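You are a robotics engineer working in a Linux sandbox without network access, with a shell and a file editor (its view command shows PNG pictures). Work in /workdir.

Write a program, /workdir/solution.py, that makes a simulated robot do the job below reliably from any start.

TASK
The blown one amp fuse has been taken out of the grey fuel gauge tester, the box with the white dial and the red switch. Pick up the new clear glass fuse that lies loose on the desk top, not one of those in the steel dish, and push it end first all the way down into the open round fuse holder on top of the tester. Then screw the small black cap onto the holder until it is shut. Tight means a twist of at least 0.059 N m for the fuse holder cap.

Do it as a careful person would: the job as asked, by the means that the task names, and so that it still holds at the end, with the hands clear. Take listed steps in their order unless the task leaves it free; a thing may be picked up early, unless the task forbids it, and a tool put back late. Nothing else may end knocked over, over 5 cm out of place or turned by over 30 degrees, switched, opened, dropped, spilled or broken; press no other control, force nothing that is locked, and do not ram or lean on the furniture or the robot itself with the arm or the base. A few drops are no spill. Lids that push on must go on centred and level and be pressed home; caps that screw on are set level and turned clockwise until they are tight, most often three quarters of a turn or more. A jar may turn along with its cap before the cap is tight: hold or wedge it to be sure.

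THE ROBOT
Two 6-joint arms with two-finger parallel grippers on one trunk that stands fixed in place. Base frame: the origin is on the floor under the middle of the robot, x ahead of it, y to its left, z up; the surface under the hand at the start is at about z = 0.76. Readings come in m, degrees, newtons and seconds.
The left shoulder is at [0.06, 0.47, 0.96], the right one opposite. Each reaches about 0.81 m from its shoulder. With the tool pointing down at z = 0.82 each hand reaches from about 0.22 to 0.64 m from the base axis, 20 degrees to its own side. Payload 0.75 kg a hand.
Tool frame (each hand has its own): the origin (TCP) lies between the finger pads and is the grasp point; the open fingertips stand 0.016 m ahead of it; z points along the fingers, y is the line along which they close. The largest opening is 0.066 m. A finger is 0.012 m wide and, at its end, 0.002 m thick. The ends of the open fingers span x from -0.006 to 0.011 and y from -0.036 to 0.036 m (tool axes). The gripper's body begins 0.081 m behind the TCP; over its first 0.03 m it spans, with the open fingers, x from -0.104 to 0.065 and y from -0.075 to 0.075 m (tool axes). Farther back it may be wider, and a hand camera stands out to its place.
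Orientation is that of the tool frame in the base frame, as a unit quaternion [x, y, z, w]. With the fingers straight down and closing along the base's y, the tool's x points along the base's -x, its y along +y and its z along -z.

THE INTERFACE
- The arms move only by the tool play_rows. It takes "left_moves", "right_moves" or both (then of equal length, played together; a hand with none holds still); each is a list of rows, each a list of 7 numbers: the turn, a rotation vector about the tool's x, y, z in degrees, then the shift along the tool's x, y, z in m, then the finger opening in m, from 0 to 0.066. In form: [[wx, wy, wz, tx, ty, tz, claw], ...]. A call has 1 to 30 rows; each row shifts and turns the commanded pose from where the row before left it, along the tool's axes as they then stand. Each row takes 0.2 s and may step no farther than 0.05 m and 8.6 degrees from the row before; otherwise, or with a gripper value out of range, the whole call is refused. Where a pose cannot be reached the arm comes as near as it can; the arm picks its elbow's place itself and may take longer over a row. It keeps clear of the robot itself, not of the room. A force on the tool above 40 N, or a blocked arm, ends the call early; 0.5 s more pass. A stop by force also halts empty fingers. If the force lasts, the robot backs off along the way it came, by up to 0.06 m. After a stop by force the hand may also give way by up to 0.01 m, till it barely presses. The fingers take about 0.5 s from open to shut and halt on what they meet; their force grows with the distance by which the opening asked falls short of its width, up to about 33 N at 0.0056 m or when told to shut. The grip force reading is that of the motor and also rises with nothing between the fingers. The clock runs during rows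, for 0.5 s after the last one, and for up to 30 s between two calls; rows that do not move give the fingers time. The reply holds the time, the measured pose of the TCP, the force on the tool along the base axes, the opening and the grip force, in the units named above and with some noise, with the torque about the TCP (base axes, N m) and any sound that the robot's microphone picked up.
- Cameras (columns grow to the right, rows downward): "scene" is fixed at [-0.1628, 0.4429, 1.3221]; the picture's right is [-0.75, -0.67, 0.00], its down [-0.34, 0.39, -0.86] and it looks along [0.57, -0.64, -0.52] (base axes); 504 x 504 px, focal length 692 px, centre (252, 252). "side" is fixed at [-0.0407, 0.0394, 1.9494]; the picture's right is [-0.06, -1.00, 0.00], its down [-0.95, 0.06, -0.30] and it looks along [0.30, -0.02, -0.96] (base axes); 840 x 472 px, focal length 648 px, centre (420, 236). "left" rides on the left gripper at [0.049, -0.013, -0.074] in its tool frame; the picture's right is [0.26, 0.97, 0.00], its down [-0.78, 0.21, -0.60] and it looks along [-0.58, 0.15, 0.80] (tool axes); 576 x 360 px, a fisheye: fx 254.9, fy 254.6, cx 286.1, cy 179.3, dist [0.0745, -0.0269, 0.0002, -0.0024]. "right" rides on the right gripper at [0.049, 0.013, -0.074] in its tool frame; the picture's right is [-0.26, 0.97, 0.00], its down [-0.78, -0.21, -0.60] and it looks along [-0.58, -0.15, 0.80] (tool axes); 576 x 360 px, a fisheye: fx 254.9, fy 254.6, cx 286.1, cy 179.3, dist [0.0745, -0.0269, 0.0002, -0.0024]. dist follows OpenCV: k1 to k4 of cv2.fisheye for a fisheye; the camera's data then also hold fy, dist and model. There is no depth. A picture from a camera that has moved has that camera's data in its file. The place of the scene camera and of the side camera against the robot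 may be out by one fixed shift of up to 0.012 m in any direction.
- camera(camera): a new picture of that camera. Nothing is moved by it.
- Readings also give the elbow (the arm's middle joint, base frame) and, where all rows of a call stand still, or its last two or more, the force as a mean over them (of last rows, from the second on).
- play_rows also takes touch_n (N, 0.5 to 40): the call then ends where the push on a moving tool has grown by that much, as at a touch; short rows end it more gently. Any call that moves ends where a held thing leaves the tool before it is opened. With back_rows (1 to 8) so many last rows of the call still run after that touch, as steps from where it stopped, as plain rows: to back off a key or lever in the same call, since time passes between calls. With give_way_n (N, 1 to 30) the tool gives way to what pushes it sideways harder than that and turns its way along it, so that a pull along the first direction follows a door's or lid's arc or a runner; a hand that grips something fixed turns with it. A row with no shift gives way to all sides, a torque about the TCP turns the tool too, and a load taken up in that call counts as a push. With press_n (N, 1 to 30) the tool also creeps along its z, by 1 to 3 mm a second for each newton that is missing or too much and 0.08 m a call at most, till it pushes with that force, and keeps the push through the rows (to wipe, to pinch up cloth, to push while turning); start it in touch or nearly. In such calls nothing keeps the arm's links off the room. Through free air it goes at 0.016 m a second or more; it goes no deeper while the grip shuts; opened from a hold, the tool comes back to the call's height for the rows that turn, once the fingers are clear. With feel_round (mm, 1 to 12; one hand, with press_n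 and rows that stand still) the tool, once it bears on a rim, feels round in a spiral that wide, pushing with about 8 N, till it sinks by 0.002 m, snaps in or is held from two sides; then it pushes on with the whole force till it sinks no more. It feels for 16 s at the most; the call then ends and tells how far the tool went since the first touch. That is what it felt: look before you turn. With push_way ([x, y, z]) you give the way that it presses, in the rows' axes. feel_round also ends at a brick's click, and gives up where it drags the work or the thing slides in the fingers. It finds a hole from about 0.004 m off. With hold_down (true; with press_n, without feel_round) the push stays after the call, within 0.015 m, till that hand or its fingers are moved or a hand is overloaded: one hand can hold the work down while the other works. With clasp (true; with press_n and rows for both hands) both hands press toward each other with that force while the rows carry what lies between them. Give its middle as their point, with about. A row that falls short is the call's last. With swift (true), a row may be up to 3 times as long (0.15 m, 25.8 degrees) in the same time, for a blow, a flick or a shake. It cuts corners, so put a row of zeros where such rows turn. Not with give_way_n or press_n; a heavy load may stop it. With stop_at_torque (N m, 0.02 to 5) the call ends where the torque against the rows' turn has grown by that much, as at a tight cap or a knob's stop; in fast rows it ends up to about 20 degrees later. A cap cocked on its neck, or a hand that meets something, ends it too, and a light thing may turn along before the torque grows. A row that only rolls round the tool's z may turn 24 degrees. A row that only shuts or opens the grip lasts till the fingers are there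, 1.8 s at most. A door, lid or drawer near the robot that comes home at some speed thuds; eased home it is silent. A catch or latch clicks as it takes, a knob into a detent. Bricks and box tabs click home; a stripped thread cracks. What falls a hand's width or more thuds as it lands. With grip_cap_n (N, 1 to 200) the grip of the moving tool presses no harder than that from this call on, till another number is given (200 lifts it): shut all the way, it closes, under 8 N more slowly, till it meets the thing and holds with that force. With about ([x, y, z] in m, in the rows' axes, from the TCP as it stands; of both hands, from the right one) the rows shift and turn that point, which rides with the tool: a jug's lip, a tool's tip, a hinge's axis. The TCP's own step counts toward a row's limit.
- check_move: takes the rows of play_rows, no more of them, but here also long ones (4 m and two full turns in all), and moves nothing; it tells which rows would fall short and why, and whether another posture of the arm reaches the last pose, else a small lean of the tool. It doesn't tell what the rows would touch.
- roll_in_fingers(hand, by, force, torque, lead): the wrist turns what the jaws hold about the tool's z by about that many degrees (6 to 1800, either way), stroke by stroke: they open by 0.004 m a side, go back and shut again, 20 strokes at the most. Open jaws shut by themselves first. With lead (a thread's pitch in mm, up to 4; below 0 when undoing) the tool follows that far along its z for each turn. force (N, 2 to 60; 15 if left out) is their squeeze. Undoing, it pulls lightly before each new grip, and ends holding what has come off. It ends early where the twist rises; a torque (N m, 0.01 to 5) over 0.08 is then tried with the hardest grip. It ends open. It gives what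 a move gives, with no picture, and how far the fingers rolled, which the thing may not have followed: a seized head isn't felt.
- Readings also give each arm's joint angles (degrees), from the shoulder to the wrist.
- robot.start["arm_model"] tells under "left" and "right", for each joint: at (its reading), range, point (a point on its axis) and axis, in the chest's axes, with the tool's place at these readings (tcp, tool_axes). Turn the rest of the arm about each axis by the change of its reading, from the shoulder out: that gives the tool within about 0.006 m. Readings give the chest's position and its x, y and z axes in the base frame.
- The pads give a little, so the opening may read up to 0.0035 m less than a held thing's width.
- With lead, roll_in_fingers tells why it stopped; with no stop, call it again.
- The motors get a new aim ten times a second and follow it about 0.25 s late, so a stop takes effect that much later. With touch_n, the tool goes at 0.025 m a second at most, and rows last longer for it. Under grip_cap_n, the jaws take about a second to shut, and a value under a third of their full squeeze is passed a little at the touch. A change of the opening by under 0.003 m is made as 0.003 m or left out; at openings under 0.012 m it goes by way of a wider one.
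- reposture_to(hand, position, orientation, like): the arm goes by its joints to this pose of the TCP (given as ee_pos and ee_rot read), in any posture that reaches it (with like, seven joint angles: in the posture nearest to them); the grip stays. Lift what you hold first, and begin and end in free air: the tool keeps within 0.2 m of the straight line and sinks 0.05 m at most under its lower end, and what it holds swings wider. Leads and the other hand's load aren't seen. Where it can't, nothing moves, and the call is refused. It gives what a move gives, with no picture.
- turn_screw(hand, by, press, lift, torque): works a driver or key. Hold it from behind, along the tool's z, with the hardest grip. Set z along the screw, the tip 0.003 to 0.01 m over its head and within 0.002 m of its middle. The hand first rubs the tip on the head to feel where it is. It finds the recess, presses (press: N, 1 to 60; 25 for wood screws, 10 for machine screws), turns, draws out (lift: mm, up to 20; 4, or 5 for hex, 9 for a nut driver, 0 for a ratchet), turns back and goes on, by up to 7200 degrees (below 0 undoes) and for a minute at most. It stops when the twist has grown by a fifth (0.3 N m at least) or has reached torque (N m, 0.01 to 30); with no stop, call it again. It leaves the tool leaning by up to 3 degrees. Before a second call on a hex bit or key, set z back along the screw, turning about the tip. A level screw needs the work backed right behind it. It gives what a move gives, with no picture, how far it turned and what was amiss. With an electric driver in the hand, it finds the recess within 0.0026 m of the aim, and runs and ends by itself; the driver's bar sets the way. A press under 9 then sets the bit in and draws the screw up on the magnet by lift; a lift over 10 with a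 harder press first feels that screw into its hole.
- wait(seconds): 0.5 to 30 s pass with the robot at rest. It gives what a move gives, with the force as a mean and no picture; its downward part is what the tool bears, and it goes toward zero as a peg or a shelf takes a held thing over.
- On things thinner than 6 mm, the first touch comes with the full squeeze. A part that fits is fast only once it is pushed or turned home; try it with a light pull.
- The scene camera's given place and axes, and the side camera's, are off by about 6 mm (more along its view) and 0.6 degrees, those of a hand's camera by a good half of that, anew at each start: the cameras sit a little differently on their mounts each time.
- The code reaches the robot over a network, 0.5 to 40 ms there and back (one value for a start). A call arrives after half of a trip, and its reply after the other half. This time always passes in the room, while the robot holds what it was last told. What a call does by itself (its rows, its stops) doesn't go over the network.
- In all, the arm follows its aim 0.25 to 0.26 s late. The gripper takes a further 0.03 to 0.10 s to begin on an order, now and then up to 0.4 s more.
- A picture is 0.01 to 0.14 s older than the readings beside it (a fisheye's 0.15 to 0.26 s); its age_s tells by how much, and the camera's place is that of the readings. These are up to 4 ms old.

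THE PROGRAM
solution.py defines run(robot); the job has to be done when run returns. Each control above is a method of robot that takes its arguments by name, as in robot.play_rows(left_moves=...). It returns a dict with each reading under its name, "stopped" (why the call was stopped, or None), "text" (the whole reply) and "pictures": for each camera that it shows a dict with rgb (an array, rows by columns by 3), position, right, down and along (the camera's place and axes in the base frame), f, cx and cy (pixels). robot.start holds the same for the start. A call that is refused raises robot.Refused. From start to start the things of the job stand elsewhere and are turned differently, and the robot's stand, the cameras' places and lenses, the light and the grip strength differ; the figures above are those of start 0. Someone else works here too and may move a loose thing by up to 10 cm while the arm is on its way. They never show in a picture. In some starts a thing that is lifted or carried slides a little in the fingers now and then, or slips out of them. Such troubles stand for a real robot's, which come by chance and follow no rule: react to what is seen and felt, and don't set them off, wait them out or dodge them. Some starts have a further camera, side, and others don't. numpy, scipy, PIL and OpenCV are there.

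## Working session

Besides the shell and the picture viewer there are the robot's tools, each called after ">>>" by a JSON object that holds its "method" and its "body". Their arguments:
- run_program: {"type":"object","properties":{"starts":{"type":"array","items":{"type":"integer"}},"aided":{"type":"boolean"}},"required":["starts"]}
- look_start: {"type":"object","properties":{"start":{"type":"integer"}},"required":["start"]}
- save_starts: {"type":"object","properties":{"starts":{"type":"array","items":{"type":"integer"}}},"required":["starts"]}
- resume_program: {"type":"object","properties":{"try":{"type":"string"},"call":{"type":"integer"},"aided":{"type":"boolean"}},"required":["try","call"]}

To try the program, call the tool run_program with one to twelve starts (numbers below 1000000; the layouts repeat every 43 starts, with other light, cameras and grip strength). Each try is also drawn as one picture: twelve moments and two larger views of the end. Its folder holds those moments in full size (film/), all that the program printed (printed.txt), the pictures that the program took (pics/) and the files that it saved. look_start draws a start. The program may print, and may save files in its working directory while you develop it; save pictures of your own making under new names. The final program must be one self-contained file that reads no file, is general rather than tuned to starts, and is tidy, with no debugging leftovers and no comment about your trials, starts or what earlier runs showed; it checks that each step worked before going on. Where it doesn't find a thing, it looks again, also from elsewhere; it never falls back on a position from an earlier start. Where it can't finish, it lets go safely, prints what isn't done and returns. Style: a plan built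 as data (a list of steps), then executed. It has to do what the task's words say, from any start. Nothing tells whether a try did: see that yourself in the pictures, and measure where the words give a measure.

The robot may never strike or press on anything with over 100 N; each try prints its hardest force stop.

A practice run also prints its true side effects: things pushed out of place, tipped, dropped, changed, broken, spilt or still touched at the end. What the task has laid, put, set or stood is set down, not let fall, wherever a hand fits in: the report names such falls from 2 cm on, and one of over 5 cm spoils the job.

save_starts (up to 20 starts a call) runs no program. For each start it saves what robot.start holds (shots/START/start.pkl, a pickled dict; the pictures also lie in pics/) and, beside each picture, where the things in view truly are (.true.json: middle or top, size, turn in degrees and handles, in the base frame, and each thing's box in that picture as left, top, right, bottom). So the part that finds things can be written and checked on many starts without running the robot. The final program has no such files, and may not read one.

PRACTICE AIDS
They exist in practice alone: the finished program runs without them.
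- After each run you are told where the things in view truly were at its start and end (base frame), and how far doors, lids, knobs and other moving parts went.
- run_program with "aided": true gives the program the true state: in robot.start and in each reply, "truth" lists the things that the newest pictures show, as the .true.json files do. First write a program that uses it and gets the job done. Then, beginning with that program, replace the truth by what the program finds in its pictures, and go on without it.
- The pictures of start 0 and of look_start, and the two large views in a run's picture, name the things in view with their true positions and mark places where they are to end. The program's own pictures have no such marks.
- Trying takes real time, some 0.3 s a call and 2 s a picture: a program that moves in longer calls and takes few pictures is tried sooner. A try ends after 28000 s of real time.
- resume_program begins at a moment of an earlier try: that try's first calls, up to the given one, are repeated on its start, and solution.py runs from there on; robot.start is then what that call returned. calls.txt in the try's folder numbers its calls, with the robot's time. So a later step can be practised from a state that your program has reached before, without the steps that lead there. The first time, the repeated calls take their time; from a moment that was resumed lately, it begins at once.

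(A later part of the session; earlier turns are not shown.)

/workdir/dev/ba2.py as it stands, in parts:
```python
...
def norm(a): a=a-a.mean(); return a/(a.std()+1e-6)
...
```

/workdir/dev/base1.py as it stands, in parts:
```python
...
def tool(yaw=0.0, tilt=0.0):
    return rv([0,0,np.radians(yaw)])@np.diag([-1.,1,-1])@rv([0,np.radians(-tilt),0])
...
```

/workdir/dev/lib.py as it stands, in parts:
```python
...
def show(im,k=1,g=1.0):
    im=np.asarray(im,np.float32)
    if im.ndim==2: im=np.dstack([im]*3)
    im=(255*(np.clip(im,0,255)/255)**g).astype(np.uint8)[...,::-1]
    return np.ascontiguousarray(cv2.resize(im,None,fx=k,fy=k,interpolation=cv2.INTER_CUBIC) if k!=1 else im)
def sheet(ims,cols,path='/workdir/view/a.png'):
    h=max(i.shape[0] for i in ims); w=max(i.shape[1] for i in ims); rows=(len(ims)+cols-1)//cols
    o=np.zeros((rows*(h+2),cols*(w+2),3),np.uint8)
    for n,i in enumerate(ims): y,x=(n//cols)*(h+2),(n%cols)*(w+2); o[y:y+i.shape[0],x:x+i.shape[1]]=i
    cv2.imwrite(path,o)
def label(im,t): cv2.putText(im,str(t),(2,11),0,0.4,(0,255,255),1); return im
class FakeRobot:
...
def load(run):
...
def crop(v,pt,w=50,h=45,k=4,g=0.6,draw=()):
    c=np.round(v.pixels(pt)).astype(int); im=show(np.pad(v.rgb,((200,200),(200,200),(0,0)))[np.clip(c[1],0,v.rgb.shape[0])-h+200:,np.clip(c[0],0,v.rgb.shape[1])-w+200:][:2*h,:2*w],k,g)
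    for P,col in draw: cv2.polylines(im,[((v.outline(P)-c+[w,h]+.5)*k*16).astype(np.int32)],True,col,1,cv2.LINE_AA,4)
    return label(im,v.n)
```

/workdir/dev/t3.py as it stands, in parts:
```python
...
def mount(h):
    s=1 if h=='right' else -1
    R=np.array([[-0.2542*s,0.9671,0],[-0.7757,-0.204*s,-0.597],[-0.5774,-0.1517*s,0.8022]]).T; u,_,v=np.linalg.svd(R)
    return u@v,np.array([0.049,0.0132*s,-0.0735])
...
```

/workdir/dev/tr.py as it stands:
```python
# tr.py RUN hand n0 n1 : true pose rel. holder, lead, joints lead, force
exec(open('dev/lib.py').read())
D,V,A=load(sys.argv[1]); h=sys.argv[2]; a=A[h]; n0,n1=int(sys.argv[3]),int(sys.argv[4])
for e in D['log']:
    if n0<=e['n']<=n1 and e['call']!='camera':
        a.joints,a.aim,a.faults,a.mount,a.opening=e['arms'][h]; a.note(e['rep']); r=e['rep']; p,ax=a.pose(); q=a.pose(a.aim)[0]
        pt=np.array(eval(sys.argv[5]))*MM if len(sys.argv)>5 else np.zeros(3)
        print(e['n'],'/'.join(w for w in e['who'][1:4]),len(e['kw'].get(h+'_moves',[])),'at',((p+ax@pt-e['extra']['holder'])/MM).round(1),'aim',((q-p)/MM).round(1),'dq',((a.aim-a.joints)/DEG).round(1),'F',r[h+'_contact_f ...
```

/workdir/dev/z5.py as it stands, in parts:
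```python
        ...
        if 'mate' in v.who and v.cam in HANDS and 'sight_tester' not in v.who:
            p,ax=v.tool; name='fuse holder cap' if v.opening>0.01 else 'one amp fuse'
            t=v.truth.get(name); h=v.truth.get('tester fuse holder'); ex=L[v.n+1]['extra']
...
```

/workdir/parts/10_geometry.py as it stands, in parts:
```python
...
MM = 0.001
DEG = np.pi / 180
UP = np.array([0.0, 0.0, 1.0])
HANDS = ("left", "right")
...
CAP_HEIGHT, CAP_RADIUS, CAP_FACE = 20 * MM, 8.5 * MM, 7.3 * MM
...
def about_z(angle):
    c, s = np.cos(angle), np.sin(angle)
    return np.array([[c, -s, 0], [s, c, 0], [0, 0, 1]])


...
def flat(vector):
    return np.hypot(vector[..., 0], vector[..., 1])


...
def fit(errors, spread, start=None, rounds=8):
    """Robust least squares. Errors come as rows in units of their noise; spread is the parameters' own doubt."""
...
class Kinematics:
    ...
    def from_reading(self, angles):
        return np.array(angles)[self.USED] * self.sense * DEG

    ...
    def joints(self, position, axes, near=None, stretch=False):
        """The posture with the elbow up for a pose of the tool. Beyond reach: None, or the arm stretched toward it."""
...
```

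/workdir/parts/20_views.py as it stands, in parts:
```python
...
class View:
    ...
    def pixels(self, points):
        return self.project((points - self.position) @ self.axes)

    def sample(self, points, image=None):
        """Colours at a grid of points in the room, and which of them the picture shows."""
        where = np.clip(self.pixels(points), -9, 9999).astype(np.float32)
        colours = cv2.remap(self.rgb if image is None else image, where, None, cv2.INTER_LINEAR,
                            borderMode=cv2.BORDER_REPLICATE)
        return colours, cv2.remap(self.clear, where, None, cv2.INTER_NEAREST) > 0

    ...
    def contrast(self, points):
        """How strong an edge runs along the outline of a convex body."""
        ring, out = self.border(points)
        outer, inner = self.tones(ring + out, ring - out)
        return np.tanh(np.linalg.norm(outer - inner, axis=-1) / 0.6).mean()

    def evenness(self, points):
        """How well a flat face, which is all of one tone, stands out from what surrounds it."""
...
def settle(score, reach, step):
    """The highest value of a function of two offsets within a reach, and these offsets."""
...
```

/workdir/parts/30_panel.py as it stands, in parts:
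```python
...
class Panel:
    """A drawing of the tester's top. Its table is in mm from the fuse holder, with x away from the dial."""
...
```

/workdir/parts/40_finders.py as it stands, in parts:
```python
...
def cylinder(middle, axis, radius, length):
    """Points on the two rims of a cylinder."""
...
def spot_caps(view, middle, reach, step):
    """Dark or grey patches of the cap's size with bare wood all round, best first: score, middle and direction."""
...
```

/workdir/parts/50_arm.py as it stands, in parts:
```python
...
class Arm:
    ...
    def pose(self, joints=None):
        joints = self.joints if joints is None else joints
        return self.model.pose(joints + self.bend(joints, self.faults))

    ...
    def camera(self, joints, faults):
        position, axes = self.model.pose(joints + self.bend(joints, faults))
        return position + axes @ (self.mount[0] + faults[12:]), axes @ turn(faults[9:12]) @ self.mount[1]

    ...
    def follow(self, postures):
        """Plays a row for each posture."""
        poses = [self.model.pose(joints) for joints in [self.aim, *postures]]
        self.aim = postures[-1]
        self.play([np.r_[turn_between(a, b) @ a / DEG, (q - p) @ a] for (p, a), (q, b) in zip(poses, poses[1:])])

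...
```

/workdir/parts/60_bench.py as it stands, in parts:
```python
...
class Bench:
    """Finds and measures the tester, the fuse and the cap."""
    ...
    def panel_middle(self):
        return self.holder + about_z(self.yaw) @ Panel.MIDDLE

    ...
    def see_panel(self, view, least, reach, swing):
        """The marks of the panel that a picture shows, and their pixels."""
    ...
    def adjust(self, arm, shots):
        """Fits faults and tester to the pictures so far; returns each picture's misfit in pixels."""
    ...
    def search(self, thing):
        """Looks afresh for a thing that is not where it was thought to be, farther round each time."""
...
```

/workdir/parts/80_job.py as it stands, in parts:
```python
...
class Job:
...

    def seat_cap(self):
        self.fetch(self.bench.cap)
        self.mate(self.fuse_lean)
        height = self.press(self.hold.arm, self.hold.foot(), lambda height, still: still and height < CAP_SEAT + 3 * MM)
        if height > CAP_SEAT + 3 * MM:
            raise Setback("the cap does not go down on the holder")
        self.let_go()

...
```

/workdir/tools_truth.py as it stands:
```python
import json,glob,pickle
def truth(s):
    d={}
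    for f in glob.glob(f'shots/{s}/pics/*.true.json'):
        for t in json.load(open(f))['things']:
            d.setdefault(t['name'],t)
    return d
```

```bash
cd /workdir && python3 dev/tr.py 023_start26 left 310 328 "[3.5,0,23]" | cut -c1-170; echo; python3 dev/tr.py 023_start9 left 392 429 "[2,0,23]" | cut -c1-170; echo;  python3 dev/tr.py 023_start7 left 126 131 | cut -c1-170; python3 dev/tr.py 023_start7 left 368 374 | cut -c1-170
```

```text
310 follow/shift/press 1 at [1.1 2.1 1.1] aim [-8.4 -1.7 -7. ] dq [-1.1  0.6  1.1 -0.1 -0.9  2.5] F [4.3, -1.4, 7.0] o 15.2 
311 follow/shift/press 1 at [1.5 2.2 0.9] aim [-9.  -2.  -9.3] dq [-1.2  1.   1.2 -0.2 -1.3  2.5] F [4.1, -2.9, 13.7] o 14.8 
312 follow/shift/press 1 at [1.7 2.1 0.7] aim [ -9.6  -2.1 -11.6] dq [-1.2  1.3  1.3 -0.2 -1.6  2.4] F [4.6, -0.1, 21.5] o 14.8 
313 follow/shift/press 1 at [2.7 1.2 0.5] aim [-11.   -1.3 -13.9] dq [-1.2  1.7  1.4 -0.3 -1.7  2.5] F [0.6, 3.1, 28.6] o 15.2 
314 follow/shift/press 1 at [ 3.1  0.7 -0.4] aim [-11.9  -0.9 -15.5] dq [-1.2  2.   1.4 -0.3 -1.6  2.5] F [3.5, 2.5, 29.1] o 15.2 
315 follow/shift/press 1 at [ 3.4  0.4 -1.4] aim [-13.   -0.4 -17. ] dq [-1.2  2.3  1.4 -0.3 -1.5  2.6] F [0.8, 3.5, 30.7] o 15.2 
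316 follow/shift/press 1 at [ 3.6  0.1 -2. ] aim [-13.9   0.1 -18.9] dq [-1.2  2.6  1.5 -0.4 -1.7  2.6] F [0.6, 5.1, 32.1] o 15.2 
317 follow/shift/press 1 at [ 3.7 -0.5 -3.7] aim [-14.9   1.  -19.7] dq [-1.2  2.7  1.6 -0.4 -1.5  2.7] F [-0.4, 5.5, 33.0] o 15.2 
318 follow/shift/press 1 at [ 3.8 -0.8 -4.8] aim [-15.9   1.8 -21.1] dq [-1.2  2.9  1.7 -0.3 -1.7  2.7] F [0.0, 4.2, 33.6] o 15.2 
319 follow/shift/press 1 at [ 4.1 -1.1 -6.7] aim [-17.1   2.6 -21.7] dq [-1.2  3.   1.8 -0.4 -1.7  2.8] F [3.2, 4.6, 38.5] o 15.2 
320 follow/shift/press 1 at [ 4.2 -1.1 -6.3] aim [-18.2   3.3 -24.6] dq [-1.2  3.4  2.1 -0.3 -2.1  2.7] F [1.5, -0.5, 7.1] o 15.2 STOP
321 follow/glide/lift 3 at [1.7 0.3 1.2] aim [ 4.2 -2.5  7.8] dq [ 0.  -1.2 -0.3 -0.  -0.  -0. ] F [-3.1, 1.3, -10.4] o 14.8 
322 follow/glide/lift 3 at [ 1.   0.5 11.5] aim [ 4.6 -2.6  7.6] dq [-0.  -1.1 -0.4  0.1 -0.1 -0.2] F [-1.4, 1.9, -10.3] o 14.8 
323 follow/glide/lift 3 at [ 1.1 -0.1 20. ] aim [ 4.2 -1.9  9.2] dq [-0.  -1.4 -0.4  0.3  0.2 -0.6] F [-2.3, 0.3, -10.6] o 14.8 
324 follow/glide/withdraw 4 at [ 1.4  0.8 67. ] aim [ 2.9 -1.9  7.9] dq [-0.  -1.  -0.5 -0.   0.2 -0.3] F [-2.2, 0.2, -10.0] o 14.8 
325 follow/sweep/travel 30 at [ 62.1 -22.9  67.7] aim [ 8.8 -3.5 -2.4] dq [ 0.3  1.8 -2.1 -0.1  0.4 21. ] F [-13.0, 7.2, -2.8] o 14.8 
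326 follow/sweep/travel 3 at [ 69.4 -25.4  64.8] aim [ 2.7 -1.3  0.5] dq [ 0.1  0.3 -0.6 -0.2  0.   0.4] F [-11.0, 5.8, -0.7] o 14.8 
327 follow/glide/approach 6 at [ 76.4 -29.7  -4.9] aim [-1.3  1.5 -6. ] dq [ 0.2  0.7  0.4 -0.2 -0.7  0.2] F [3.8, -1.6, 5.7] o 14.8 
328 put_down/recover/run 0 at [ 75.8 -29.5  -6. ] aim [-0.7  1.3 -4.9] dq [ 0.2  0.6  0.2 -0.2 -0.4  0.2] F [3.7, -1.8, 6.2] o 14.8 

392 follow/shift/press 1 at [ 4.8 -2.4  0.1] aim [-10.    5.2 -25.7] dq [-0.3  2.5  1.2 -0.4 -1.  -0.3] F [3.2, -1.6, 27.9] o 14.9 
393 follow/shift/press 1 at [ 5.  -2.5 -0.1] aim [-11.    5.5 -28. ] dq [-0.3  2.8  1.3 -0.4 -1.2 -0.5] F [0.8, 1.4, 29.8] o 14.9 
394 follow/shift/press 1 at [ 5.3 -2.5 -0.9] aim [-12.2   5.8 -29.7] dq [-0.4  3.   1.3 -0.5 -1.  -0.6] F [-0.8, 2.1, 30.8] o 14.9 
395 follow/shift/press 1 at [ 5.8 -2.8 -2.2] aim [-13.6   6.3 -30.9] dq [-0.5  3.1  1.3 -0.6 -0.7 -0.6] F [2.2, 0.6, 31.8] o 15.1 
396 follow/shift/press 1 at [ 5.9 -2.8 -2.5] aim [-14.8   6.8 -33.1] dq [-0.5  3.3  1.5 -0.5 -1.  -0.6] F [0.1, 2.5, 33.3] o 14.9 
397 follow/shift/press 1 at [ 6.1 -2.8 -3.5] aim [-16.    7.1 -34.6] dq [-0.6  3.5  1.4 -0.6 -0.7 -0.6] F [3.3, 0.8, 33.4] o 14.9 
398 follow/shift/press 1 at [ 6.2 -2.9 -4.6] aim [-17.2   7.6 -35.9] dq [-0.7  3.6  1.4 -0.7 -0.6 -0.7] F [3.1, 2.1, 34.2] o 14.9 
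399 follow/shift/press 1 at [ 6.5 -3.1 -5. ] aim [-18.7   8.1 -38.1] dq [-0.8  3.8  1.7 -0.7 -0.8 -0.7] F [4.0, 1.4, 37.2] o 14.9 
400 follow/shift/press 1 at [ 6.7 -3.5 -4.8] aim [-20.1   9.  -40.7] dq [-0.8  4.   1.9 -0.6 -1.  -0.8] F [3.4, -7.0, 4.1] o 14.9 STOP
401 follow/glide/lift 3 at [ 3.7  0.4 -3.1] aim [ 4.7 -5.6 19.8] dq [ 0.1 -2.2 -0.4 -0.7 -0.1  0.6] F [2.3, -1.4, -13.6] o 14.9 
402 follow/glide/lift 3 at [0.9 2.5 1.6] aim [ 6.9 -7.2 25.1] dq [ 0.1 -2.6 -0.8 -0.4 -0.   0.2] F [0.7, -0.2, -18.9] o 14.9 
403 follow/glide/lift 3 at [ 0.5  3.6 10.8] aim [ 6.9 -7.9 25.9] dq [ 0.1 -2.6 -1.  -0.6  0.1  0.3] F [-1.9, 0.0, -17.7] o 14.9 
404 follow/glide/withdraw 4 at [-0.1  4.2 66.4] aim [ 5.1 -6.4 26.8] dq [-0.  -2.5 -1.2 -0.2  0.2 -0.4] F [-1.2, 1.4, -17.7] o 14.9 
405 follow/sweep/travel 9 at [ -64.8 -185.7   59.4] aim [-0.4 -5.9  7.2] dq [-0.  -0.2 -0.8 -0.9 -0.3  0.3] F [-14.1, 25.1, -8.7] o 14.9 
406 follow/glide/approach 5 at [ -62.5 -197.9    0.9] aim [-2.2 -1.1 -3. ] dq [ 0.1  0.   0.6 -1.1 -1.   0.3] F [3.2, -4.5, 1.9] o 14.9 
407 put_down/recover/run 0 at [ -62.7 -197.8   -0.3] aim [-2.  -1.2 -1.8] dq [ 0.1 -0.1  0.6 -1.1 -0.8  0.3] F [2.5, -3.8, 1.1] o 14.9 
409 follow/glide/lower 4 at [ -62.4 -198.1   -4.4] aim [ -5.3   5.4 -15. ] dq [ 0.   0.9  1.1 -0.9 -0.3  0.4] F [9.5, -16.9, 12.9] o 14.9 
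410 follow/shift/lower 1 at [ -62.3 -198.1   -4.3] aim [ -6.5   7.4 -20.1] dq [ 0.   1.3  1.2 -0.8 -0.1  0.3] F [8.9, -17.9, 15.4] o 14.9 
411 follow/shift/lower 1 at [ -62.2 -198.2   -4.3] aim [ -7.7   9.5 -25. ] dq [ 0.   1.8  1.2 -0.9  0.3  0.3] F [11.8, -20.8, 15.4] o 14.9 
412 follow/shift/lower 1 at [ -62.2 -198.2   -4.4] aim [ -8.8  11.4 -29.8] dq [ 0.   2.2  1.2 -0.9  0.5  0.3] F [10.4, -20.7, 17.7] o 14.9 
413 follow/shift/lower 1 at [ -62.1 -198.2   -4.5] aim [-10.   13.4 -34.7] dq [ 0.   2.6  1.4 -1.   0.5  0.3] F [10.8, -18.9, 21.2] o 14.9 
414 grip/let_go/put_down 2 at [ -66.3 -200.4   -4.3] aim [ -6.   15.4 -34.9] dq [ 0.3  2.6  1.4 -0.4  0.6 -0.3] F [7.5, -16.2, 21.8] o 30.6 
415 follow/glide/lift 3 at [ -66.9 -191.3   -4.1] aim [-0.4 -2.7 18.9] dq [-0.  -2.   0.1 -0.5  0.4 -0.2] F [8.3, -17.1, -6.2] o 31.0 
416 follow/glide/lift 3 at [ -68.1 -189.1    5.1] aim [ 0.5 -4.6 19.6] dq [-0.1 -1.8 -0.3 -0.4  0.3 -0.1] F [3.2, -8.0, -7.2] o 31.0 
417 follow/glide/lift 3 at [ -69.1 -186.9   13.1] aim [ 1.2 -6.3 21.6] dq [-0.1 -1.7 -0.8 -0.4  0.4  0. ] F [-0.3, 0.7, -8.9] o 31.0 
418 follow/glide/withdraw 3 at [ -69.4 -185.7   54.5] aim [ 0.6 -6.  22.6] dq [-0.1 -1.6 -1.1 -0.5  0.4  0.2] F [-1.5, 3.8, -8.1] o 31.0 
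419 grip/recover/run 2 at [ -69.6 -185.8   55.3] aim [ 0.8 -5.9 21.8] dq [-0.1 -1.6 -1.  -0.5  0.3  0.2] F [-0.4, 2.9, -8.5] o 31.0 
420 follow/sweep/travel 15 at [ -92.7 -195.2   56.3] aim [-1.2 -1.3 -1.6] dq [-0.1  0.5 -0.8 -0.1  0.3  0.5] F [-7.1, 23.5, -2.0] o 31.0 
421 views_of/confirm/fetch 0 at [ -92.9 -195.3   56.5] aim [-0.9 -1.2 -1.8] dq [-0.1  0.5 -0.7 -0.1  0.2  0.4] F [-3.6, 16.8, 0.0] o 31.0 
423 follow/sweep/travel 29 at [ -79.9 -189.9   38.3] aim [57.6 14.7 14.6] dq [  16.2   -2.9    5.   -31.8   -7.  -124.7] F [7.3, -16.5, 3.8] o 31.0 STOP
424 grip/recover/run 2 at [ -79.9 -189.8   38.1] aim [ 0.  -0.   0.2] dq [ 0.   0.  -0.1 -0.1  0.1  0. ] F [7.4, -16.2, 2.8] o 31.0 
425 follow/glide/lift 3 at [ -80.5 -189.2   48.2] aim [ 0.3  0.1 -4.9] dq [ 0.1  0.5  0.  -0.2 -0.2 -0.1] F [-3.8, 9.3, 0.4] o 31.0 
426 follow/glide/lift 3 at [ -79.9 -190.1   57.9] aim [-0.2  0.9 -5.2] dq [ 0.1 -0.   1.  -0.2 -0.6 -0.1] F [-5.6, 12.6, -0.3] o 31.0 
427 follow/glide/lift 3 at [ -80.6 -189.7   62.1] aim [ 0.1  1.1 -4.7] dq [ 0.1 -0.6  2.1 -0.2 -1.2  0.1] F [-10.4, 25.2, -2.9] o 31.0 
428 follow/glide/withdraw 1 at [ -83.7 -181.5   43.5] aim [ 0.5 -1.2 13.9] dq [ 0.1 -2.1  1.4 -0.4 -0.8 -0.1] F [16.0, -36.3, 1.2] o 31.0 
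429 follow/sweep/travel 8 at [ -84.8 -180.6   42.8] aim [-15.2 -15.4  10.3] dq [-5.8 -0.2  0.4 11.3 -1.5 47.5] F [-9.6, 20.9, -4.9] o 31.0 STOP

126 follow/sweep/travel 13 at [-65.5 -53.   78.4] aim [-0.8 -0.8 -2.3] dq [-0.2  0.6 -0.6  0.3  0.3  0.2] F [-15.5, 32.8, -2.5] o 66.0 
127 calibrate/use/push_fuse 0 at [-65.4 -53.   78.6] aim [-0.9 -0.8 -2.6] dq [-0.2  0.6 -0.5  0.2  0.3  0.2] F [-14.9, 32.6, -2.8] o 66.0 
129 follow/sweep/travel 28 at [-77.2 -51.8  67. ] aim [-43.9   2.4   4.2] dq [ -9.8  -6.7  18.7  17.3  -6.  137.7] F [-3.2, 9.4, -1.2] o 66.0 STOP
130 grip/recover/run 2 at [-77.1 -51.9  67. ] aim [-0.1  0.1 -0. ] dq [-0. -0.  0.  0.  0.  0.] F [-4.7, 7.2, -1.0] o 66.0 
131 follow/glide/lift 3 at [-77.  -52.3  76.8] aim [ 0.7 -1.5 19.4] dq [-0.  -2.3  0.6  0.  -0.3  0.2] F [-2.7, 6.1, -9.3] o 66.0 
368 follow/sweep/travel 19 at [-14.3 -13.2  81. ] aim [-0.5 -2.  -5.6] dq [-0.3  1.4 -1.7  0.4  0.7 -0.2] F [-24.1, 23.5, -2.0] o 0.0 
369 views_of/<genexpr>/sight_tester 0 at [-13.8 -14.2  80.9] aim [-1.  -1.1 -5.4] dq [-0.3  1.2 -1.3  0.4  0.7 -0.2] F [-25.7, 24.5, -1.4] o 0.0 
371 follow/sweep/travel 12 at [-11.7  -8.3  74.2] aim [10.4 12.   1.4] dq [ -4.1  -5.1   7.8  16.1  -7.  -63.5] F [-23.3, 22.0, -3.3] o 31.0 STOP
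372 grip/recover/run 2 at [-11.5  -8.4  74.9] aim [-0.3  0.1 -0.7] dq [-0.1 -0.   0.1  0.2 -0.1 -0.3] F [-23.9, 22.7, -3.6] o 31.0 
373 follow/sweep/travel 9 at [-1.6  5.3 56.6] aim [ 0.3 -1.6 19. ] dq [-0.3 -2.4  0.9  0.5 -0.5 -0.9] F [24.1, -27.5, -0.6] o 31.0 
374 follow/glide/approach 1 at [-0.6  3.8 60.4] aim [-0.7 -1.6 18.6] dq [-0.4 -2.5  1.1  0.8 -0.5 -1. ] F [23.6, -25.0, 0.1] o 31.0 
```

```bash
cd /workdir && cat > dev/z7.py <<'EOF'
exec(open('dev/lib.py').read())
ims=[]
for run,h in (('023_start11','left'),('023_start16','right')):
    D,V,A=load(run); L={e['n']:e for e in D['log']}; b=Bench(FakeRobot(D['start'])); k=0
    for v in V:
        if 'calibrate' in v.who and v.cam==h and k<12:
            k+=1; ex=L[v.n]['extra']; b.holder,b.yaw=ex['holder'],float(ex['yaw'])
            f=b.see_panel(v,5,0.04 if k>1 else 0.07,15); a=A[h]; j,aim=L[v.n]['arms'][h][:2]
            r0,r1=L[v.n-2]['rep'],L[v.n-1]['rep']
            print(run,v.n,'q',(j/DEG).round(0),'dq',((aim-j)/DEG).round(1),'n',f and len(f[0]),'moved in wait',np.round(np.array(r1[h+'_joint angles'])-r0[h+'_joint angles'],1)[[0,1,3,4,5,6]],'F',r1[h+'_contact_force'])
            if (run[-2:]=='11' and k in(3,8)) or (run[-2:]=='16' and k in(1,7,8,9)):
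                im=show(v.rgb,1,0.7)
                if f:
                    for p in f[1]: cv2.circle(im,tuple(int(x) for x in p),3,(0,0,255))
                ims.append(label(im,f'{run} {v.n}')[:,70:500])
sheet(ims,3)
EOF
python3 dev/z7.py
cat > dev/z8.py <<'EOF'
import pickle,glob,numpy as np
R=[]
for f in sorted(glob.glob('/workdir/runs/02[123]*/log.pkl')):
    D=pickle.load(open(f,'rb'))
    for e in D['log']:
        if e['n']>0 and e['call']=='play_rows' and 'travel' in e['who']:
            h='left' if 'left_moves' in e['kw'] else 'right'; R.append((e['rep'][h+'_joint angles'][3],np.linalg.norm(e['rep'][h+'_contact_force'])))
R=np.array(R)
for a in range(15,70,4):
    m=(R[:,0]>=a)&(R[:,0]<a+4)
    if m.any(): print(a,m.sum(),np.percentile(R[m,1],[50,90,100]).round(0))
EOF
python3 dev/z8.py
```

```text
023_start11 186 q [-69.  25.  91.  19.  48. -49.] dq [ 0.   0.5 -0.4 -0.4 -0.3  0.2] n 13 moved in wait [ 0.1  0.1 -0.1 -0.1 -0.1  0.2] F [-4.5, 12.8, 1.9]
023_start11 189 q [-62.  41.  61.   0.  78. -17.] dq [ 0.2  0.6 -0.7 -0.2  0.5  0.1] n 13 moved in wait [ 0.   0.1 -0.1  0.2  0.2 -0.1] F [-11.4, 20.0, -2.8]
023_start11 192 q [-39.  56.  42. -42.  98. -69.] dq [ 0.1  0.4 -0.1 -0.  -0.   0. ] n 12 moved in wait [ 0.   0.1 -0.1  0.2  0.1  0.1] F [-23.9, 17.5, 0.3]
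023_start11 195 q [ -71.   54.   39.   20.   97. -115.] dq [-0.1 -0.1  0.9 -0.  -0.5 -0.4] n 13 moved in wait [ 0.1  0.1 -0.3 -0.2  0.2  0.1] F [-8.9, 29.6, -3.3]
023_start11 198 q [ -60.   41.   64.    0.   77. -165.] dq [ 0.1 -1.7  0.4 -0.3 -0.2 -0.2] n 9 moved in wait [-0.1  0.   0.1  0.1 -0.1  0.1] F [12.3, -21.8, -1.2]
023_start11 201 q [ -56.   23.   97.  -10.   41. -155.] dq [ 0.1 -1.4  0.4 -0.4 -0.4  0.3] n 8 moved in wait [-0.1 -0.2  0.6  0.  -0.6  0.1] F [11.1, -15.4, -2.4]
023_start11 204 q [-43.  18. 115. -69.  34. -78.] dq [ 0.  -0.7  0.1  0.3 -0.4 -0.3] n 10 moved in wait [ 0.  -0.1  0.1  0.3  0.  -0.1] F [9.6, -8.6, -4.3]
023_start11 208 q [-70.  58.  32.  17. 104.  51.] dq [-0.1  0.6 -0.5 -0.2  0.4  0.3] n 11 moved in wait [ 0.1  0.1 -0.1 -0.1  0.  -0.1] F [-9.5, 28.9, -2.6]
023_start11 211 q [-50.  36.  74. -23.  71.  93.] dq [ 0.2 -1.5  0.5 -0.5 -0.3  0.1] n 10 moved in wait [-0.1 -0.1  0.4  0.3 -0.1 -0.1] F [13.4, -17.1, -1.7]
023_start11 214 q [-64.  22.  98.  11.  41. 154.] dq [-0.2 -1.3  0.4 -0.2 -0.5  0.2] n 13 moved in wait [ 0.  -0.1  0.   0.  -0.1 -0.3] F [7.9, -14.1, -3.1]
023_start11 217 q [-82.  21. 107.  60.  49.  72.] dq [-0.1  0.8  0.  -0.2 -0.1 -0.1] n 12 moved in wait [ 0.   0.   0.  -0.1  0.1  0. ] F [0.8, 1.1, 3.0]
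023_start11 220 q [-84.  39.  76.  46.  79.  65.] dq [ 0.   0.7 -0.9 -0.6  0.   0.3] n 12 moved in wait [ 0.   0.1 -0.3  0.2  0.4  0. ] F [-1.0, 19.0, 1.0]
023_start16 7 q [ 49.  40.  64.   5.  55. -12.] dq [ 0.2  0.1  0.6  0.2 -1.1 -0.1] n None moved in wait [ 0.1  0.2 -0.3  0.  -0.1  0. ] F [-14.0, -17.1, -0.8]
023_start16 10 q [ 43.  51.  43.  20.  76. -66.] dq [-0.1  0.2  0.  -0.  -0.2 -0.4] n None moved in wait [ 0.   0.1  0.   0.2  0.1 -0.2] F [-21.4, -18.2, -1.6]
023_start16 13 q [  59.   60.   27.  -21.   87. -105.] dq [ 0.1 -0.4  1.4 -0.2 -0.7  0.2] n 12 moved in wait [ 0.1  0.   0.  -0.2  0.   0. ] F [-13.8, -23.2, -1.9]
023_start16 16 q [ 70.  55.  50. -46.  77. -85.] dq [ 0.  -2.5  0.9 -0.1 -0.2  0.4] n 14 moved in wait [ 0.  -0.3  0.1 -0.4 -0.2  0.2] F [10.8, 29.0, -5.2]
023_start16 19 q [ 68.  43.  73. -51.  58. -87.] dq [-0.3 -2.6  0.9  0.2 -0.4  0. ] n 14 moved in wait [ 0.  -0.2  0.6 -0.4 -0.5  0. ] F [7.7, 21.1, -5.3]
023_start16 22 q [  59.   29.   97.  -56.   24. -105.] dq [-0.1 -1.6  0.3 -0.1 -0.1  0. ] n 11 moved in wait [-0.1 -0.2  0.2 -0.1 -0.4  0. ] F [7.9, 16.2, -6.7]
023_start16 25 q [  54.   41.   64.  -11.   55. -152.] dq [-0.1  0.4 -0.4  0.1 -0.1 -0.3] n 11 moved in wait [-0.1  0.2 -0.4  0.7  0.3 -0.3] F [-14.1, -17.0, -1.2]
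023_start16 28 q [ 59.  57.  33. -19.  79.  61.] dq [ 0.1 -0.3  1.2 -0.1 -0.6  0.2] n 12 moved in wait [ 0.   0.  -0.1  0.   0.   0.2] F [-13.5, -22.4, -1.6]
023_start16 31 q [ 41.  60.  27.  20.  84. 115.] dq [-0.1 -0.8  2.2  0.1 -1.4 -0.1] n 11 moved in wait [-0.1  0.1 -0.2  0.1  0.1  0.1] F [-23.9, -20.0, -2.2]
023_start16 34 q [32. 52. 56. 47. 68. 90.] dq [-0.  -2.5  1.   0.2 -0.6 -0.7] n 10 moved in wait [ 0.  -0.1  0.3  0.4  0.  -0.1] F [20.9, 12.4, -6.0]
023_start16 37 q [ 44.  28.  98.  49.  16. 120.] dq [ 0.5 -1.8  0.4 -1.9 -0.6  2.2] n 13 moved in wait [ 0.1 -0.1  0.3  0.4 -0.3 -0.2] F [14.4, 10.9, -6.3]
023_start16 40 q [ 47.  40.  64.   6.  54. 165.] dq [ 0.2  0.6 -0.4 -0.3  0.1  0.3] n 14 moved in wait [ 0.   0.1 -0.2 -0.4  0.2  0.2] F [-14.9, -17.0, -0.9]
19 1 [28. 28. 28.]
23 18 [29. 33. 33.]
27 37 [31. 35. 36.]
31 41 [31. 35. 36.]
35 40 [32. 35. 36.]
39 28 [32. 35. 37.]
43 36 [29. 32. 37.]
47 29 [27. 32. 35.]
51 24 [28. 33. 33.]
55 52 [26. 30. 32.]
59 44 [26. 29. 31.]
63 66 [23. 26. 30.]
67 31 [23. 26. 27.]
```

View /workdir/view/a.png

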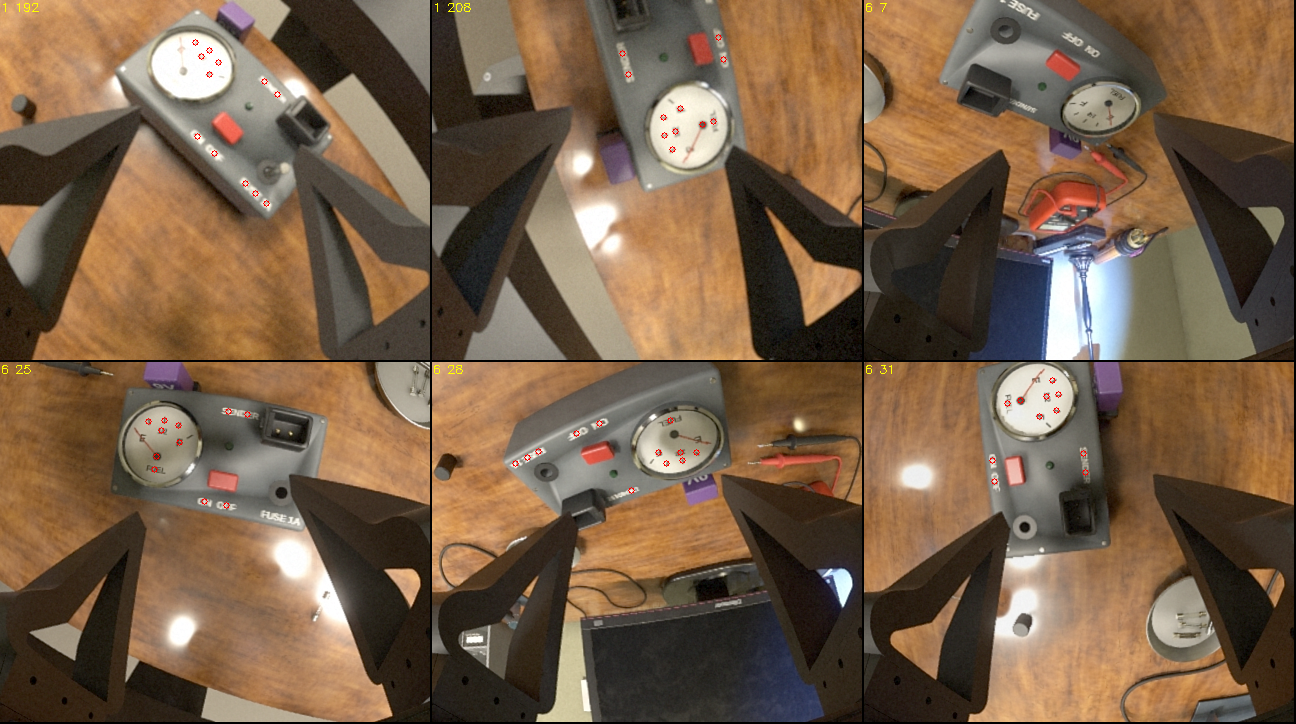

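```bash
cd /workdir && cat > dev/z9.py <<'EOF'
exec(open('dev/lib.py').read())
for run,h in (('023_start11','left'),('023_start16','right')):
    D,V,A=load(run); L={e['n']:e for e in D['log']}; b=Bench(FakeRobot(D['start'])); k=0; shots=[]; a=A[h]
    for v in V:
        if 'calibrate' in v.who and v.cam==h and k<36:
            k+=1; ex=L[v.n]['extra']; b.holder,b.yaw=ex['holder'],float(ex['yaw'])
            f=b.see_panel(v,5,0.07,15)
            if f: shots.append((v,v.joints,*f))
    good=[s for s in shots if s[1][2]>40*DEG]; a.faults=0*a.faults; b.adjust(a,good); print(run,np.round(b.adjust(a,good),2),(a.faults[:6]/DEG).round(1),a.faults[6:9],(a.faults[9:12]/DEG),a.faults[12:]/MM)
    for v,j,pts,px in shots:
        if j[2]<44*DEG:
            def err(x):
                v.position,v.axes=a.camera(j+x,a.faults); return v.pixels(pts@about_z(b.yaw).T+b.holder)-px
            e0=flat(err(np.zeros(6))).mean(); x=fit(lambda x:err(x)/0.3,np.ones(6)*3*DEG)
            r=L[v.n-1]['rep']; co=a.model.from_reading(r[h+'_joint angles'])
            print(v.n,(j/DEG).round(0),'miss',round(e0,1),'dq',(x/DEG).round(1),'shift',((a.pose(j+x)[0]-a.pose(j)[0])/MM).round(1),'fk',((a.model.pose(co)[0]-r[h+'_ee_pos'])/MM).round(1),'true-read',((a.pose(j+x)[0]-r[h+'_ee_pos'])/MM).round(1))
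EOF
python3 dev/z9.py
```

```text
023_start11 [0.58 0.32 1.49 0.5  0.87 0.51 0.75 0.62 0.29 0.68 0.41 0.45 0.44 0.67 0.54 0.29 0.64 0.86 0.21 0.88 0.76 0.26 0.32 0.65 0.43 0.36 0.45 0.5  0.53 0.68] [ 0.   0.3 -0.7  1.3 -3.3 -3.8] [-0.01 -0.07 -0.05] [-0.15 -0.42 -0.05] [ 0.23 -1.08 -1.2 ]
192 [-39.  56.  42. -42.  98. -69.] miss 1.5 dq [ 0.  -0.8  1.5  0.1 -0.8  0.9] shift [-0.9  1.2 -0.6] fk [-0.2 -0.1 -0.2] true-read [10.5 -5.5 -5. ]
195 [ -71.   54.   39.   20.   97. -115.] miss 0.6 dq [ 0.5  0.4 -1.1 -1.   0.6  0.7] shift [1.3 0.1 0.3] fk [0.  0.1 0.4] true-read [ 10.6 -11.1   1.6]
208 [-70.  58.  32.  17. 104.  51.] miss 0.2 dq [ 0.2 -0.4  0.5 -0.5 -0.4  0.1] shift [0.5 0.4 0.3] fk [-0.3  0.1 -0.1] true-read [  9.7 -10.5   0.2]
250 [-39.  61.  33. -43. 101. -72.] miss 6.0 dq [ 0.3 -0.3  0.5  0.4 -0.3  0.5] shift [ 2.9  2.6 -0.2] fk [-0.1 -0.2 -0.1] true-read [13.8 -4.4 -4.1]
253 [ -70.   59.   30.   20.  101. -113.] miss 0.6 dq [ 0.5  0.7 -1.6 -1.   0.9  0.8] shift [1.5 0.2 0.1] fk [ 0.4  0.1 -0.1] true-read [ 11.  -10.5   1.4]
292 [-39.  61.  33. -42. 101. -73.] miss 5.5 dq [ 0.3 -0.1  0.3  0.2 -0.2  0.5] shift [ 2.8  2.4 -0.5] fk [ 0.2  0.2 -0.4] true-read [13.8 -4.6 -4.4]
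295 [ -70.   58.   31.   20.  100. -113.] miss 0.5 dq [ 0.4  0.7 -1.6 -0.9  0.9  0.7] shift [1.3 0.2 0. ] fk [ 0.1  0.4 -0.3] true-read [ 10.8 -10.6   1.3]
023_start16 [0.38 0.66 0.19 0.59 0.38 0.17 0.5  0.48 0.38 0.21 0.3  0.24 0.6  0.84 0.28 0.37 0.18 0.27 0.4  0.29 0.49] [ 0.1  0.3 -0.4  1.  -3.4 -3.3] [-0.02 -0.05 -0.11] [-0.21 -0.6  -0.04] [ 3.   -0.31 -5.93]
13 [  59.   60.   27.  -21.   87. -105.] miss 16.9 dq [-1.3  0.2 -0.5  0.6 -0.1 -0.4] shift [10.4 -6.  -0.2] fk [-0.1  0.   0.2] true-read [13.3  8.4  1.1]
28 [ 59.  57.  33. -19.  79.  61.] miss 1.8 dq [-0.2  0.3 -0.5  0.4  0.4  0.1] shift [ 0.6 -0.9 -0.9] fk [0.4 0.2 0.6] true-read [ 3.7 14.   2.1]
31 [ 41.  60.  27.  20.  84. 115.] miss 28.6 dq [-1.8  0.7 -1.   0.6 -0.5 -0.6] shift [ 16.8 -10.3  -0.3] fk [ 0.2  0.1 -0.1] true-read [24.2  1.6  4.2]
54 [  59.   61.   25.  -21.   88. -106.] miss 21.8 dq [-1.6  0.2 -0.5  0.5 -0.3 -0.3] shift [13.3 -7.4  0.1] fk [-0.4 -0.  -0.5] true-read [16.3  6.9  1.4]
69 [ 59.  56.  34. -19.  79.  61.] miss 3.1 dq [-0.1 -0.   0.1  0.4  0.1  0.1] shift [-1.  -0.5 -1. ] fk [ 0.1 -0.2  0.2] true-read [ 2.  14.4  1.9]
72 [ 41.  59.  29.  20.  82. 115.] miss 23.7 dq [-1.6  0.6 -0.9  0.8 -0.4 -0.7] shift [13.9 -8.5 -0.4] fk [ 0.2 -0.1 -0.1] true-read [21.5  3.4  4.2]
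95 [  60.   60.   28.  -21.   86. -105.] miss 15.6 dq [-1.1  0.2 -0.5  0.5 -0.1 -0.3] shift [ 9.3 -5.5 -0. ] fk [0.1 0.4 0.3] true-read [12.3  9.   1.3]
110 [ 59.  56.  34. -19.  78.  61.] miss 2.9 dq [ 0.   0.3 -0.6  0.2  0.7  0.1] shift [-1.2 -0.  -0.6] fk [-0.3  0.2  0.3] true-read [ 1.7 14.8  2.3]
113 [ 41.  59.  29.  20.  82. 115.] miss 23.4 dq [-1.7  0.6 -0.7  0.9 -0.4 -0.7] shift [14.  -8.7 -0.9] fk [0.1 0.2 0.7] true-read [21.6  3.1  3.8]
```

```bash
cd /workdir && cat > dev/z10.py <<'EOF'
exec(open('dev/lib.py').read())
import os
ims=[]
for f in sorted(glob.glob('runs/02[23]_*/log.pkl')):
    run=f.split('/')[1]
    if run=='023_start26': continue
    D,V,A=load(run+'/../'+run); L={e['n']:e for e in D['log']}; b=Bench(FakeRobot(D['start'])); k=0
    for v in V:
        if v.cam in HANDS and v.who[1] in('hover','mate','come_down'):
            ex=L[v.n]['extra']; b.holder,b.yaw=ex['holder'],float(ex['yaw'])
            yaws=b.yaw+np.arange(-12,13,3)*DEG; sc=b.panel.search(v,b.panel_middle(),0.02,yaws,1.5*MM)[0]
            got=b.see_panel(v,3,0.02,12); direct=b.panel.follow(v,b.holder,b.yaw,0.003)[2]
            vis=v.sample((Panel.MARKS[:,:3]@about_z(b.yaw).T+b.holder)[None])[1].sum()
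            if not got or len(got[0])<5:
                print(run,v.n,'score',round(sc,2),'got',got and len(got[0]),'direct',len(direct),'visible',vis,'q2',round(v.joints[2]/DEG)); k+=1
                im=show(v.rgb*(0.5+0.5*v.clear[...,None]),1,0.7)
                for p in v.pixels(Panel.MARKS[:,:3]@about_z(b.yaw).T+b.holder): cv2.circle(im,tuple(int(x) for x in p),3,(0,0,255))
                if k<=2 and not got: ims.append(label(im[:,100:480].copy(),f'{run} {v.n}'))
sheet(ims[:9],3)
EOF
python3 dev/z10.py
```

```text
022_start0 173 score 0.15 got None direct 1 visible 2 q2 113
022_start0 180 score 0.14 got None direct 1 visible 2 q2 114
022_start1 76 score 0.18 got 3 direct 3 visible 3 q2 75
022_start3 144 score 0.17 got 3 direct 3 visible 4 q2 78
022_start5 146 score 0.32 got 4 direct 4 visible 5 q2 49
022_start6 114 score 0.41 got 3 direct 3 visible 5 q2 57
023_start10 147 score 0.13 got None direct 3 visible 3 q2 74
023_start10 157 score 0.13 got None direct 2 visible 3 q2 74
023_start11 146 score 0.15 got None direct 2 visible 4 q2 87
023_start11 153 score 0.15 got None direct 3 visible 4 q2 88
023_start22 151 score 0.15 got None direct 1 visible 3 q2 79
023_start22 158 score 0.19 got 3 direct 3 visible 5 q2 79
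023_start7 76 score 0.18 got 3 direct 3 visible 4 q2 79
023_start7 257 score 0.15 got None direct 3 visible 3 q2 61
023_start7 264 score 0.15 got None direct 3 visible 3 q2 62
023_start7 293 score 0.16 got None direct 3 visible 3 q2 61
023_start7 300 score 0.16 got None direct 3 visible 3 q2 60
023_start7 325 score 0.15 got None direct 3 visible 3 q2 62
023_start7 332 score 0.16 got None direct 3 visible 3 q2 62
023_start8 290 score 0.29 got 3 direct 3 visible 6 q2 65
```

View /workdir/view/a.png

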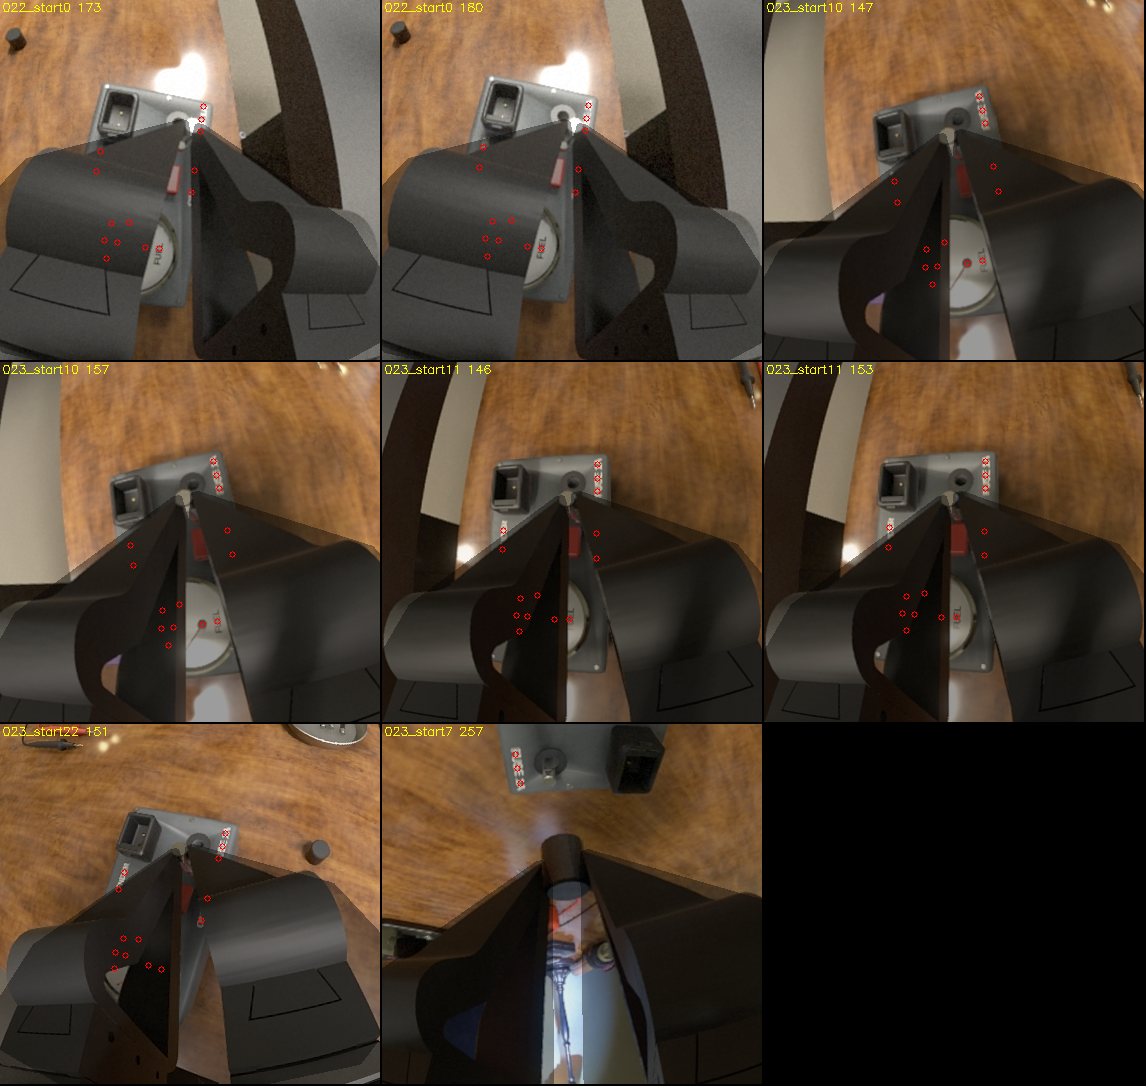

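```bash
cd /workdir && cat > dev/z11.py <<'EOF'
exec(open('dev/lib.py').read())
import re
ims=[]
for f in sorted(glob.glob('runs/02[123]_*/log.pkl')):
    run=f.split('/')[1]
    txt=open(f'runs/{run}/printed.txt').read(); places=[np.array(m.split(),float) for m in re.findall(r'route cap \[([^\]]*)\]',txt)]
    if not places: continue
    D,V,A=load(run+'/../'+run); k=0
    for v in V:
        if v.cam in HANDS and 'confirm' in v.who and 'seat_cap' in v.who:
            ray=v.tool[1]@(np.array([22,0,16])*MM-A[v.cam].mount[0]); aimed=v.position+ray*(0.77-v.position[2])/ray[2]
            found=spot_caps(v,aimed,0.04,1.2*MM)
            if not found: continue
            m=found[0][1]; c,o=settle(lambda x:v.contrast(cylinder(m+np.r_[x,0],UP,CAP_RADIUS,CAP_HEIGHT)),4*MM,.6*MM); m=m+np.r_[o,0]
            face=cylinder(m+0.01*UP,UP,CAP_FACE,0); body=cylinder(m,UP,CAP_RADIUS,CAP_HEIGHT)
            t=v.truth.get('fuse holder cap'); real=t is not None and flat(np.array(t['centre'])-m)<0.025
            k+=1
            if k>2 and real: continue
            ims.append(crop(v,m,32,32,2,0.6,[(body,(0,255,0) if real else (0,0,255))])); cv2.putText(ims[-1],f'{run[9:]} {found[0][0]:.2f} {c:.2f} {v.evenness(body):.2f}',(2,122),0,0.35,(0,255,255),1)
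sheet(ims[:40],10)
EOF
python3 dev/z11.py
```

```text
(no output)
```

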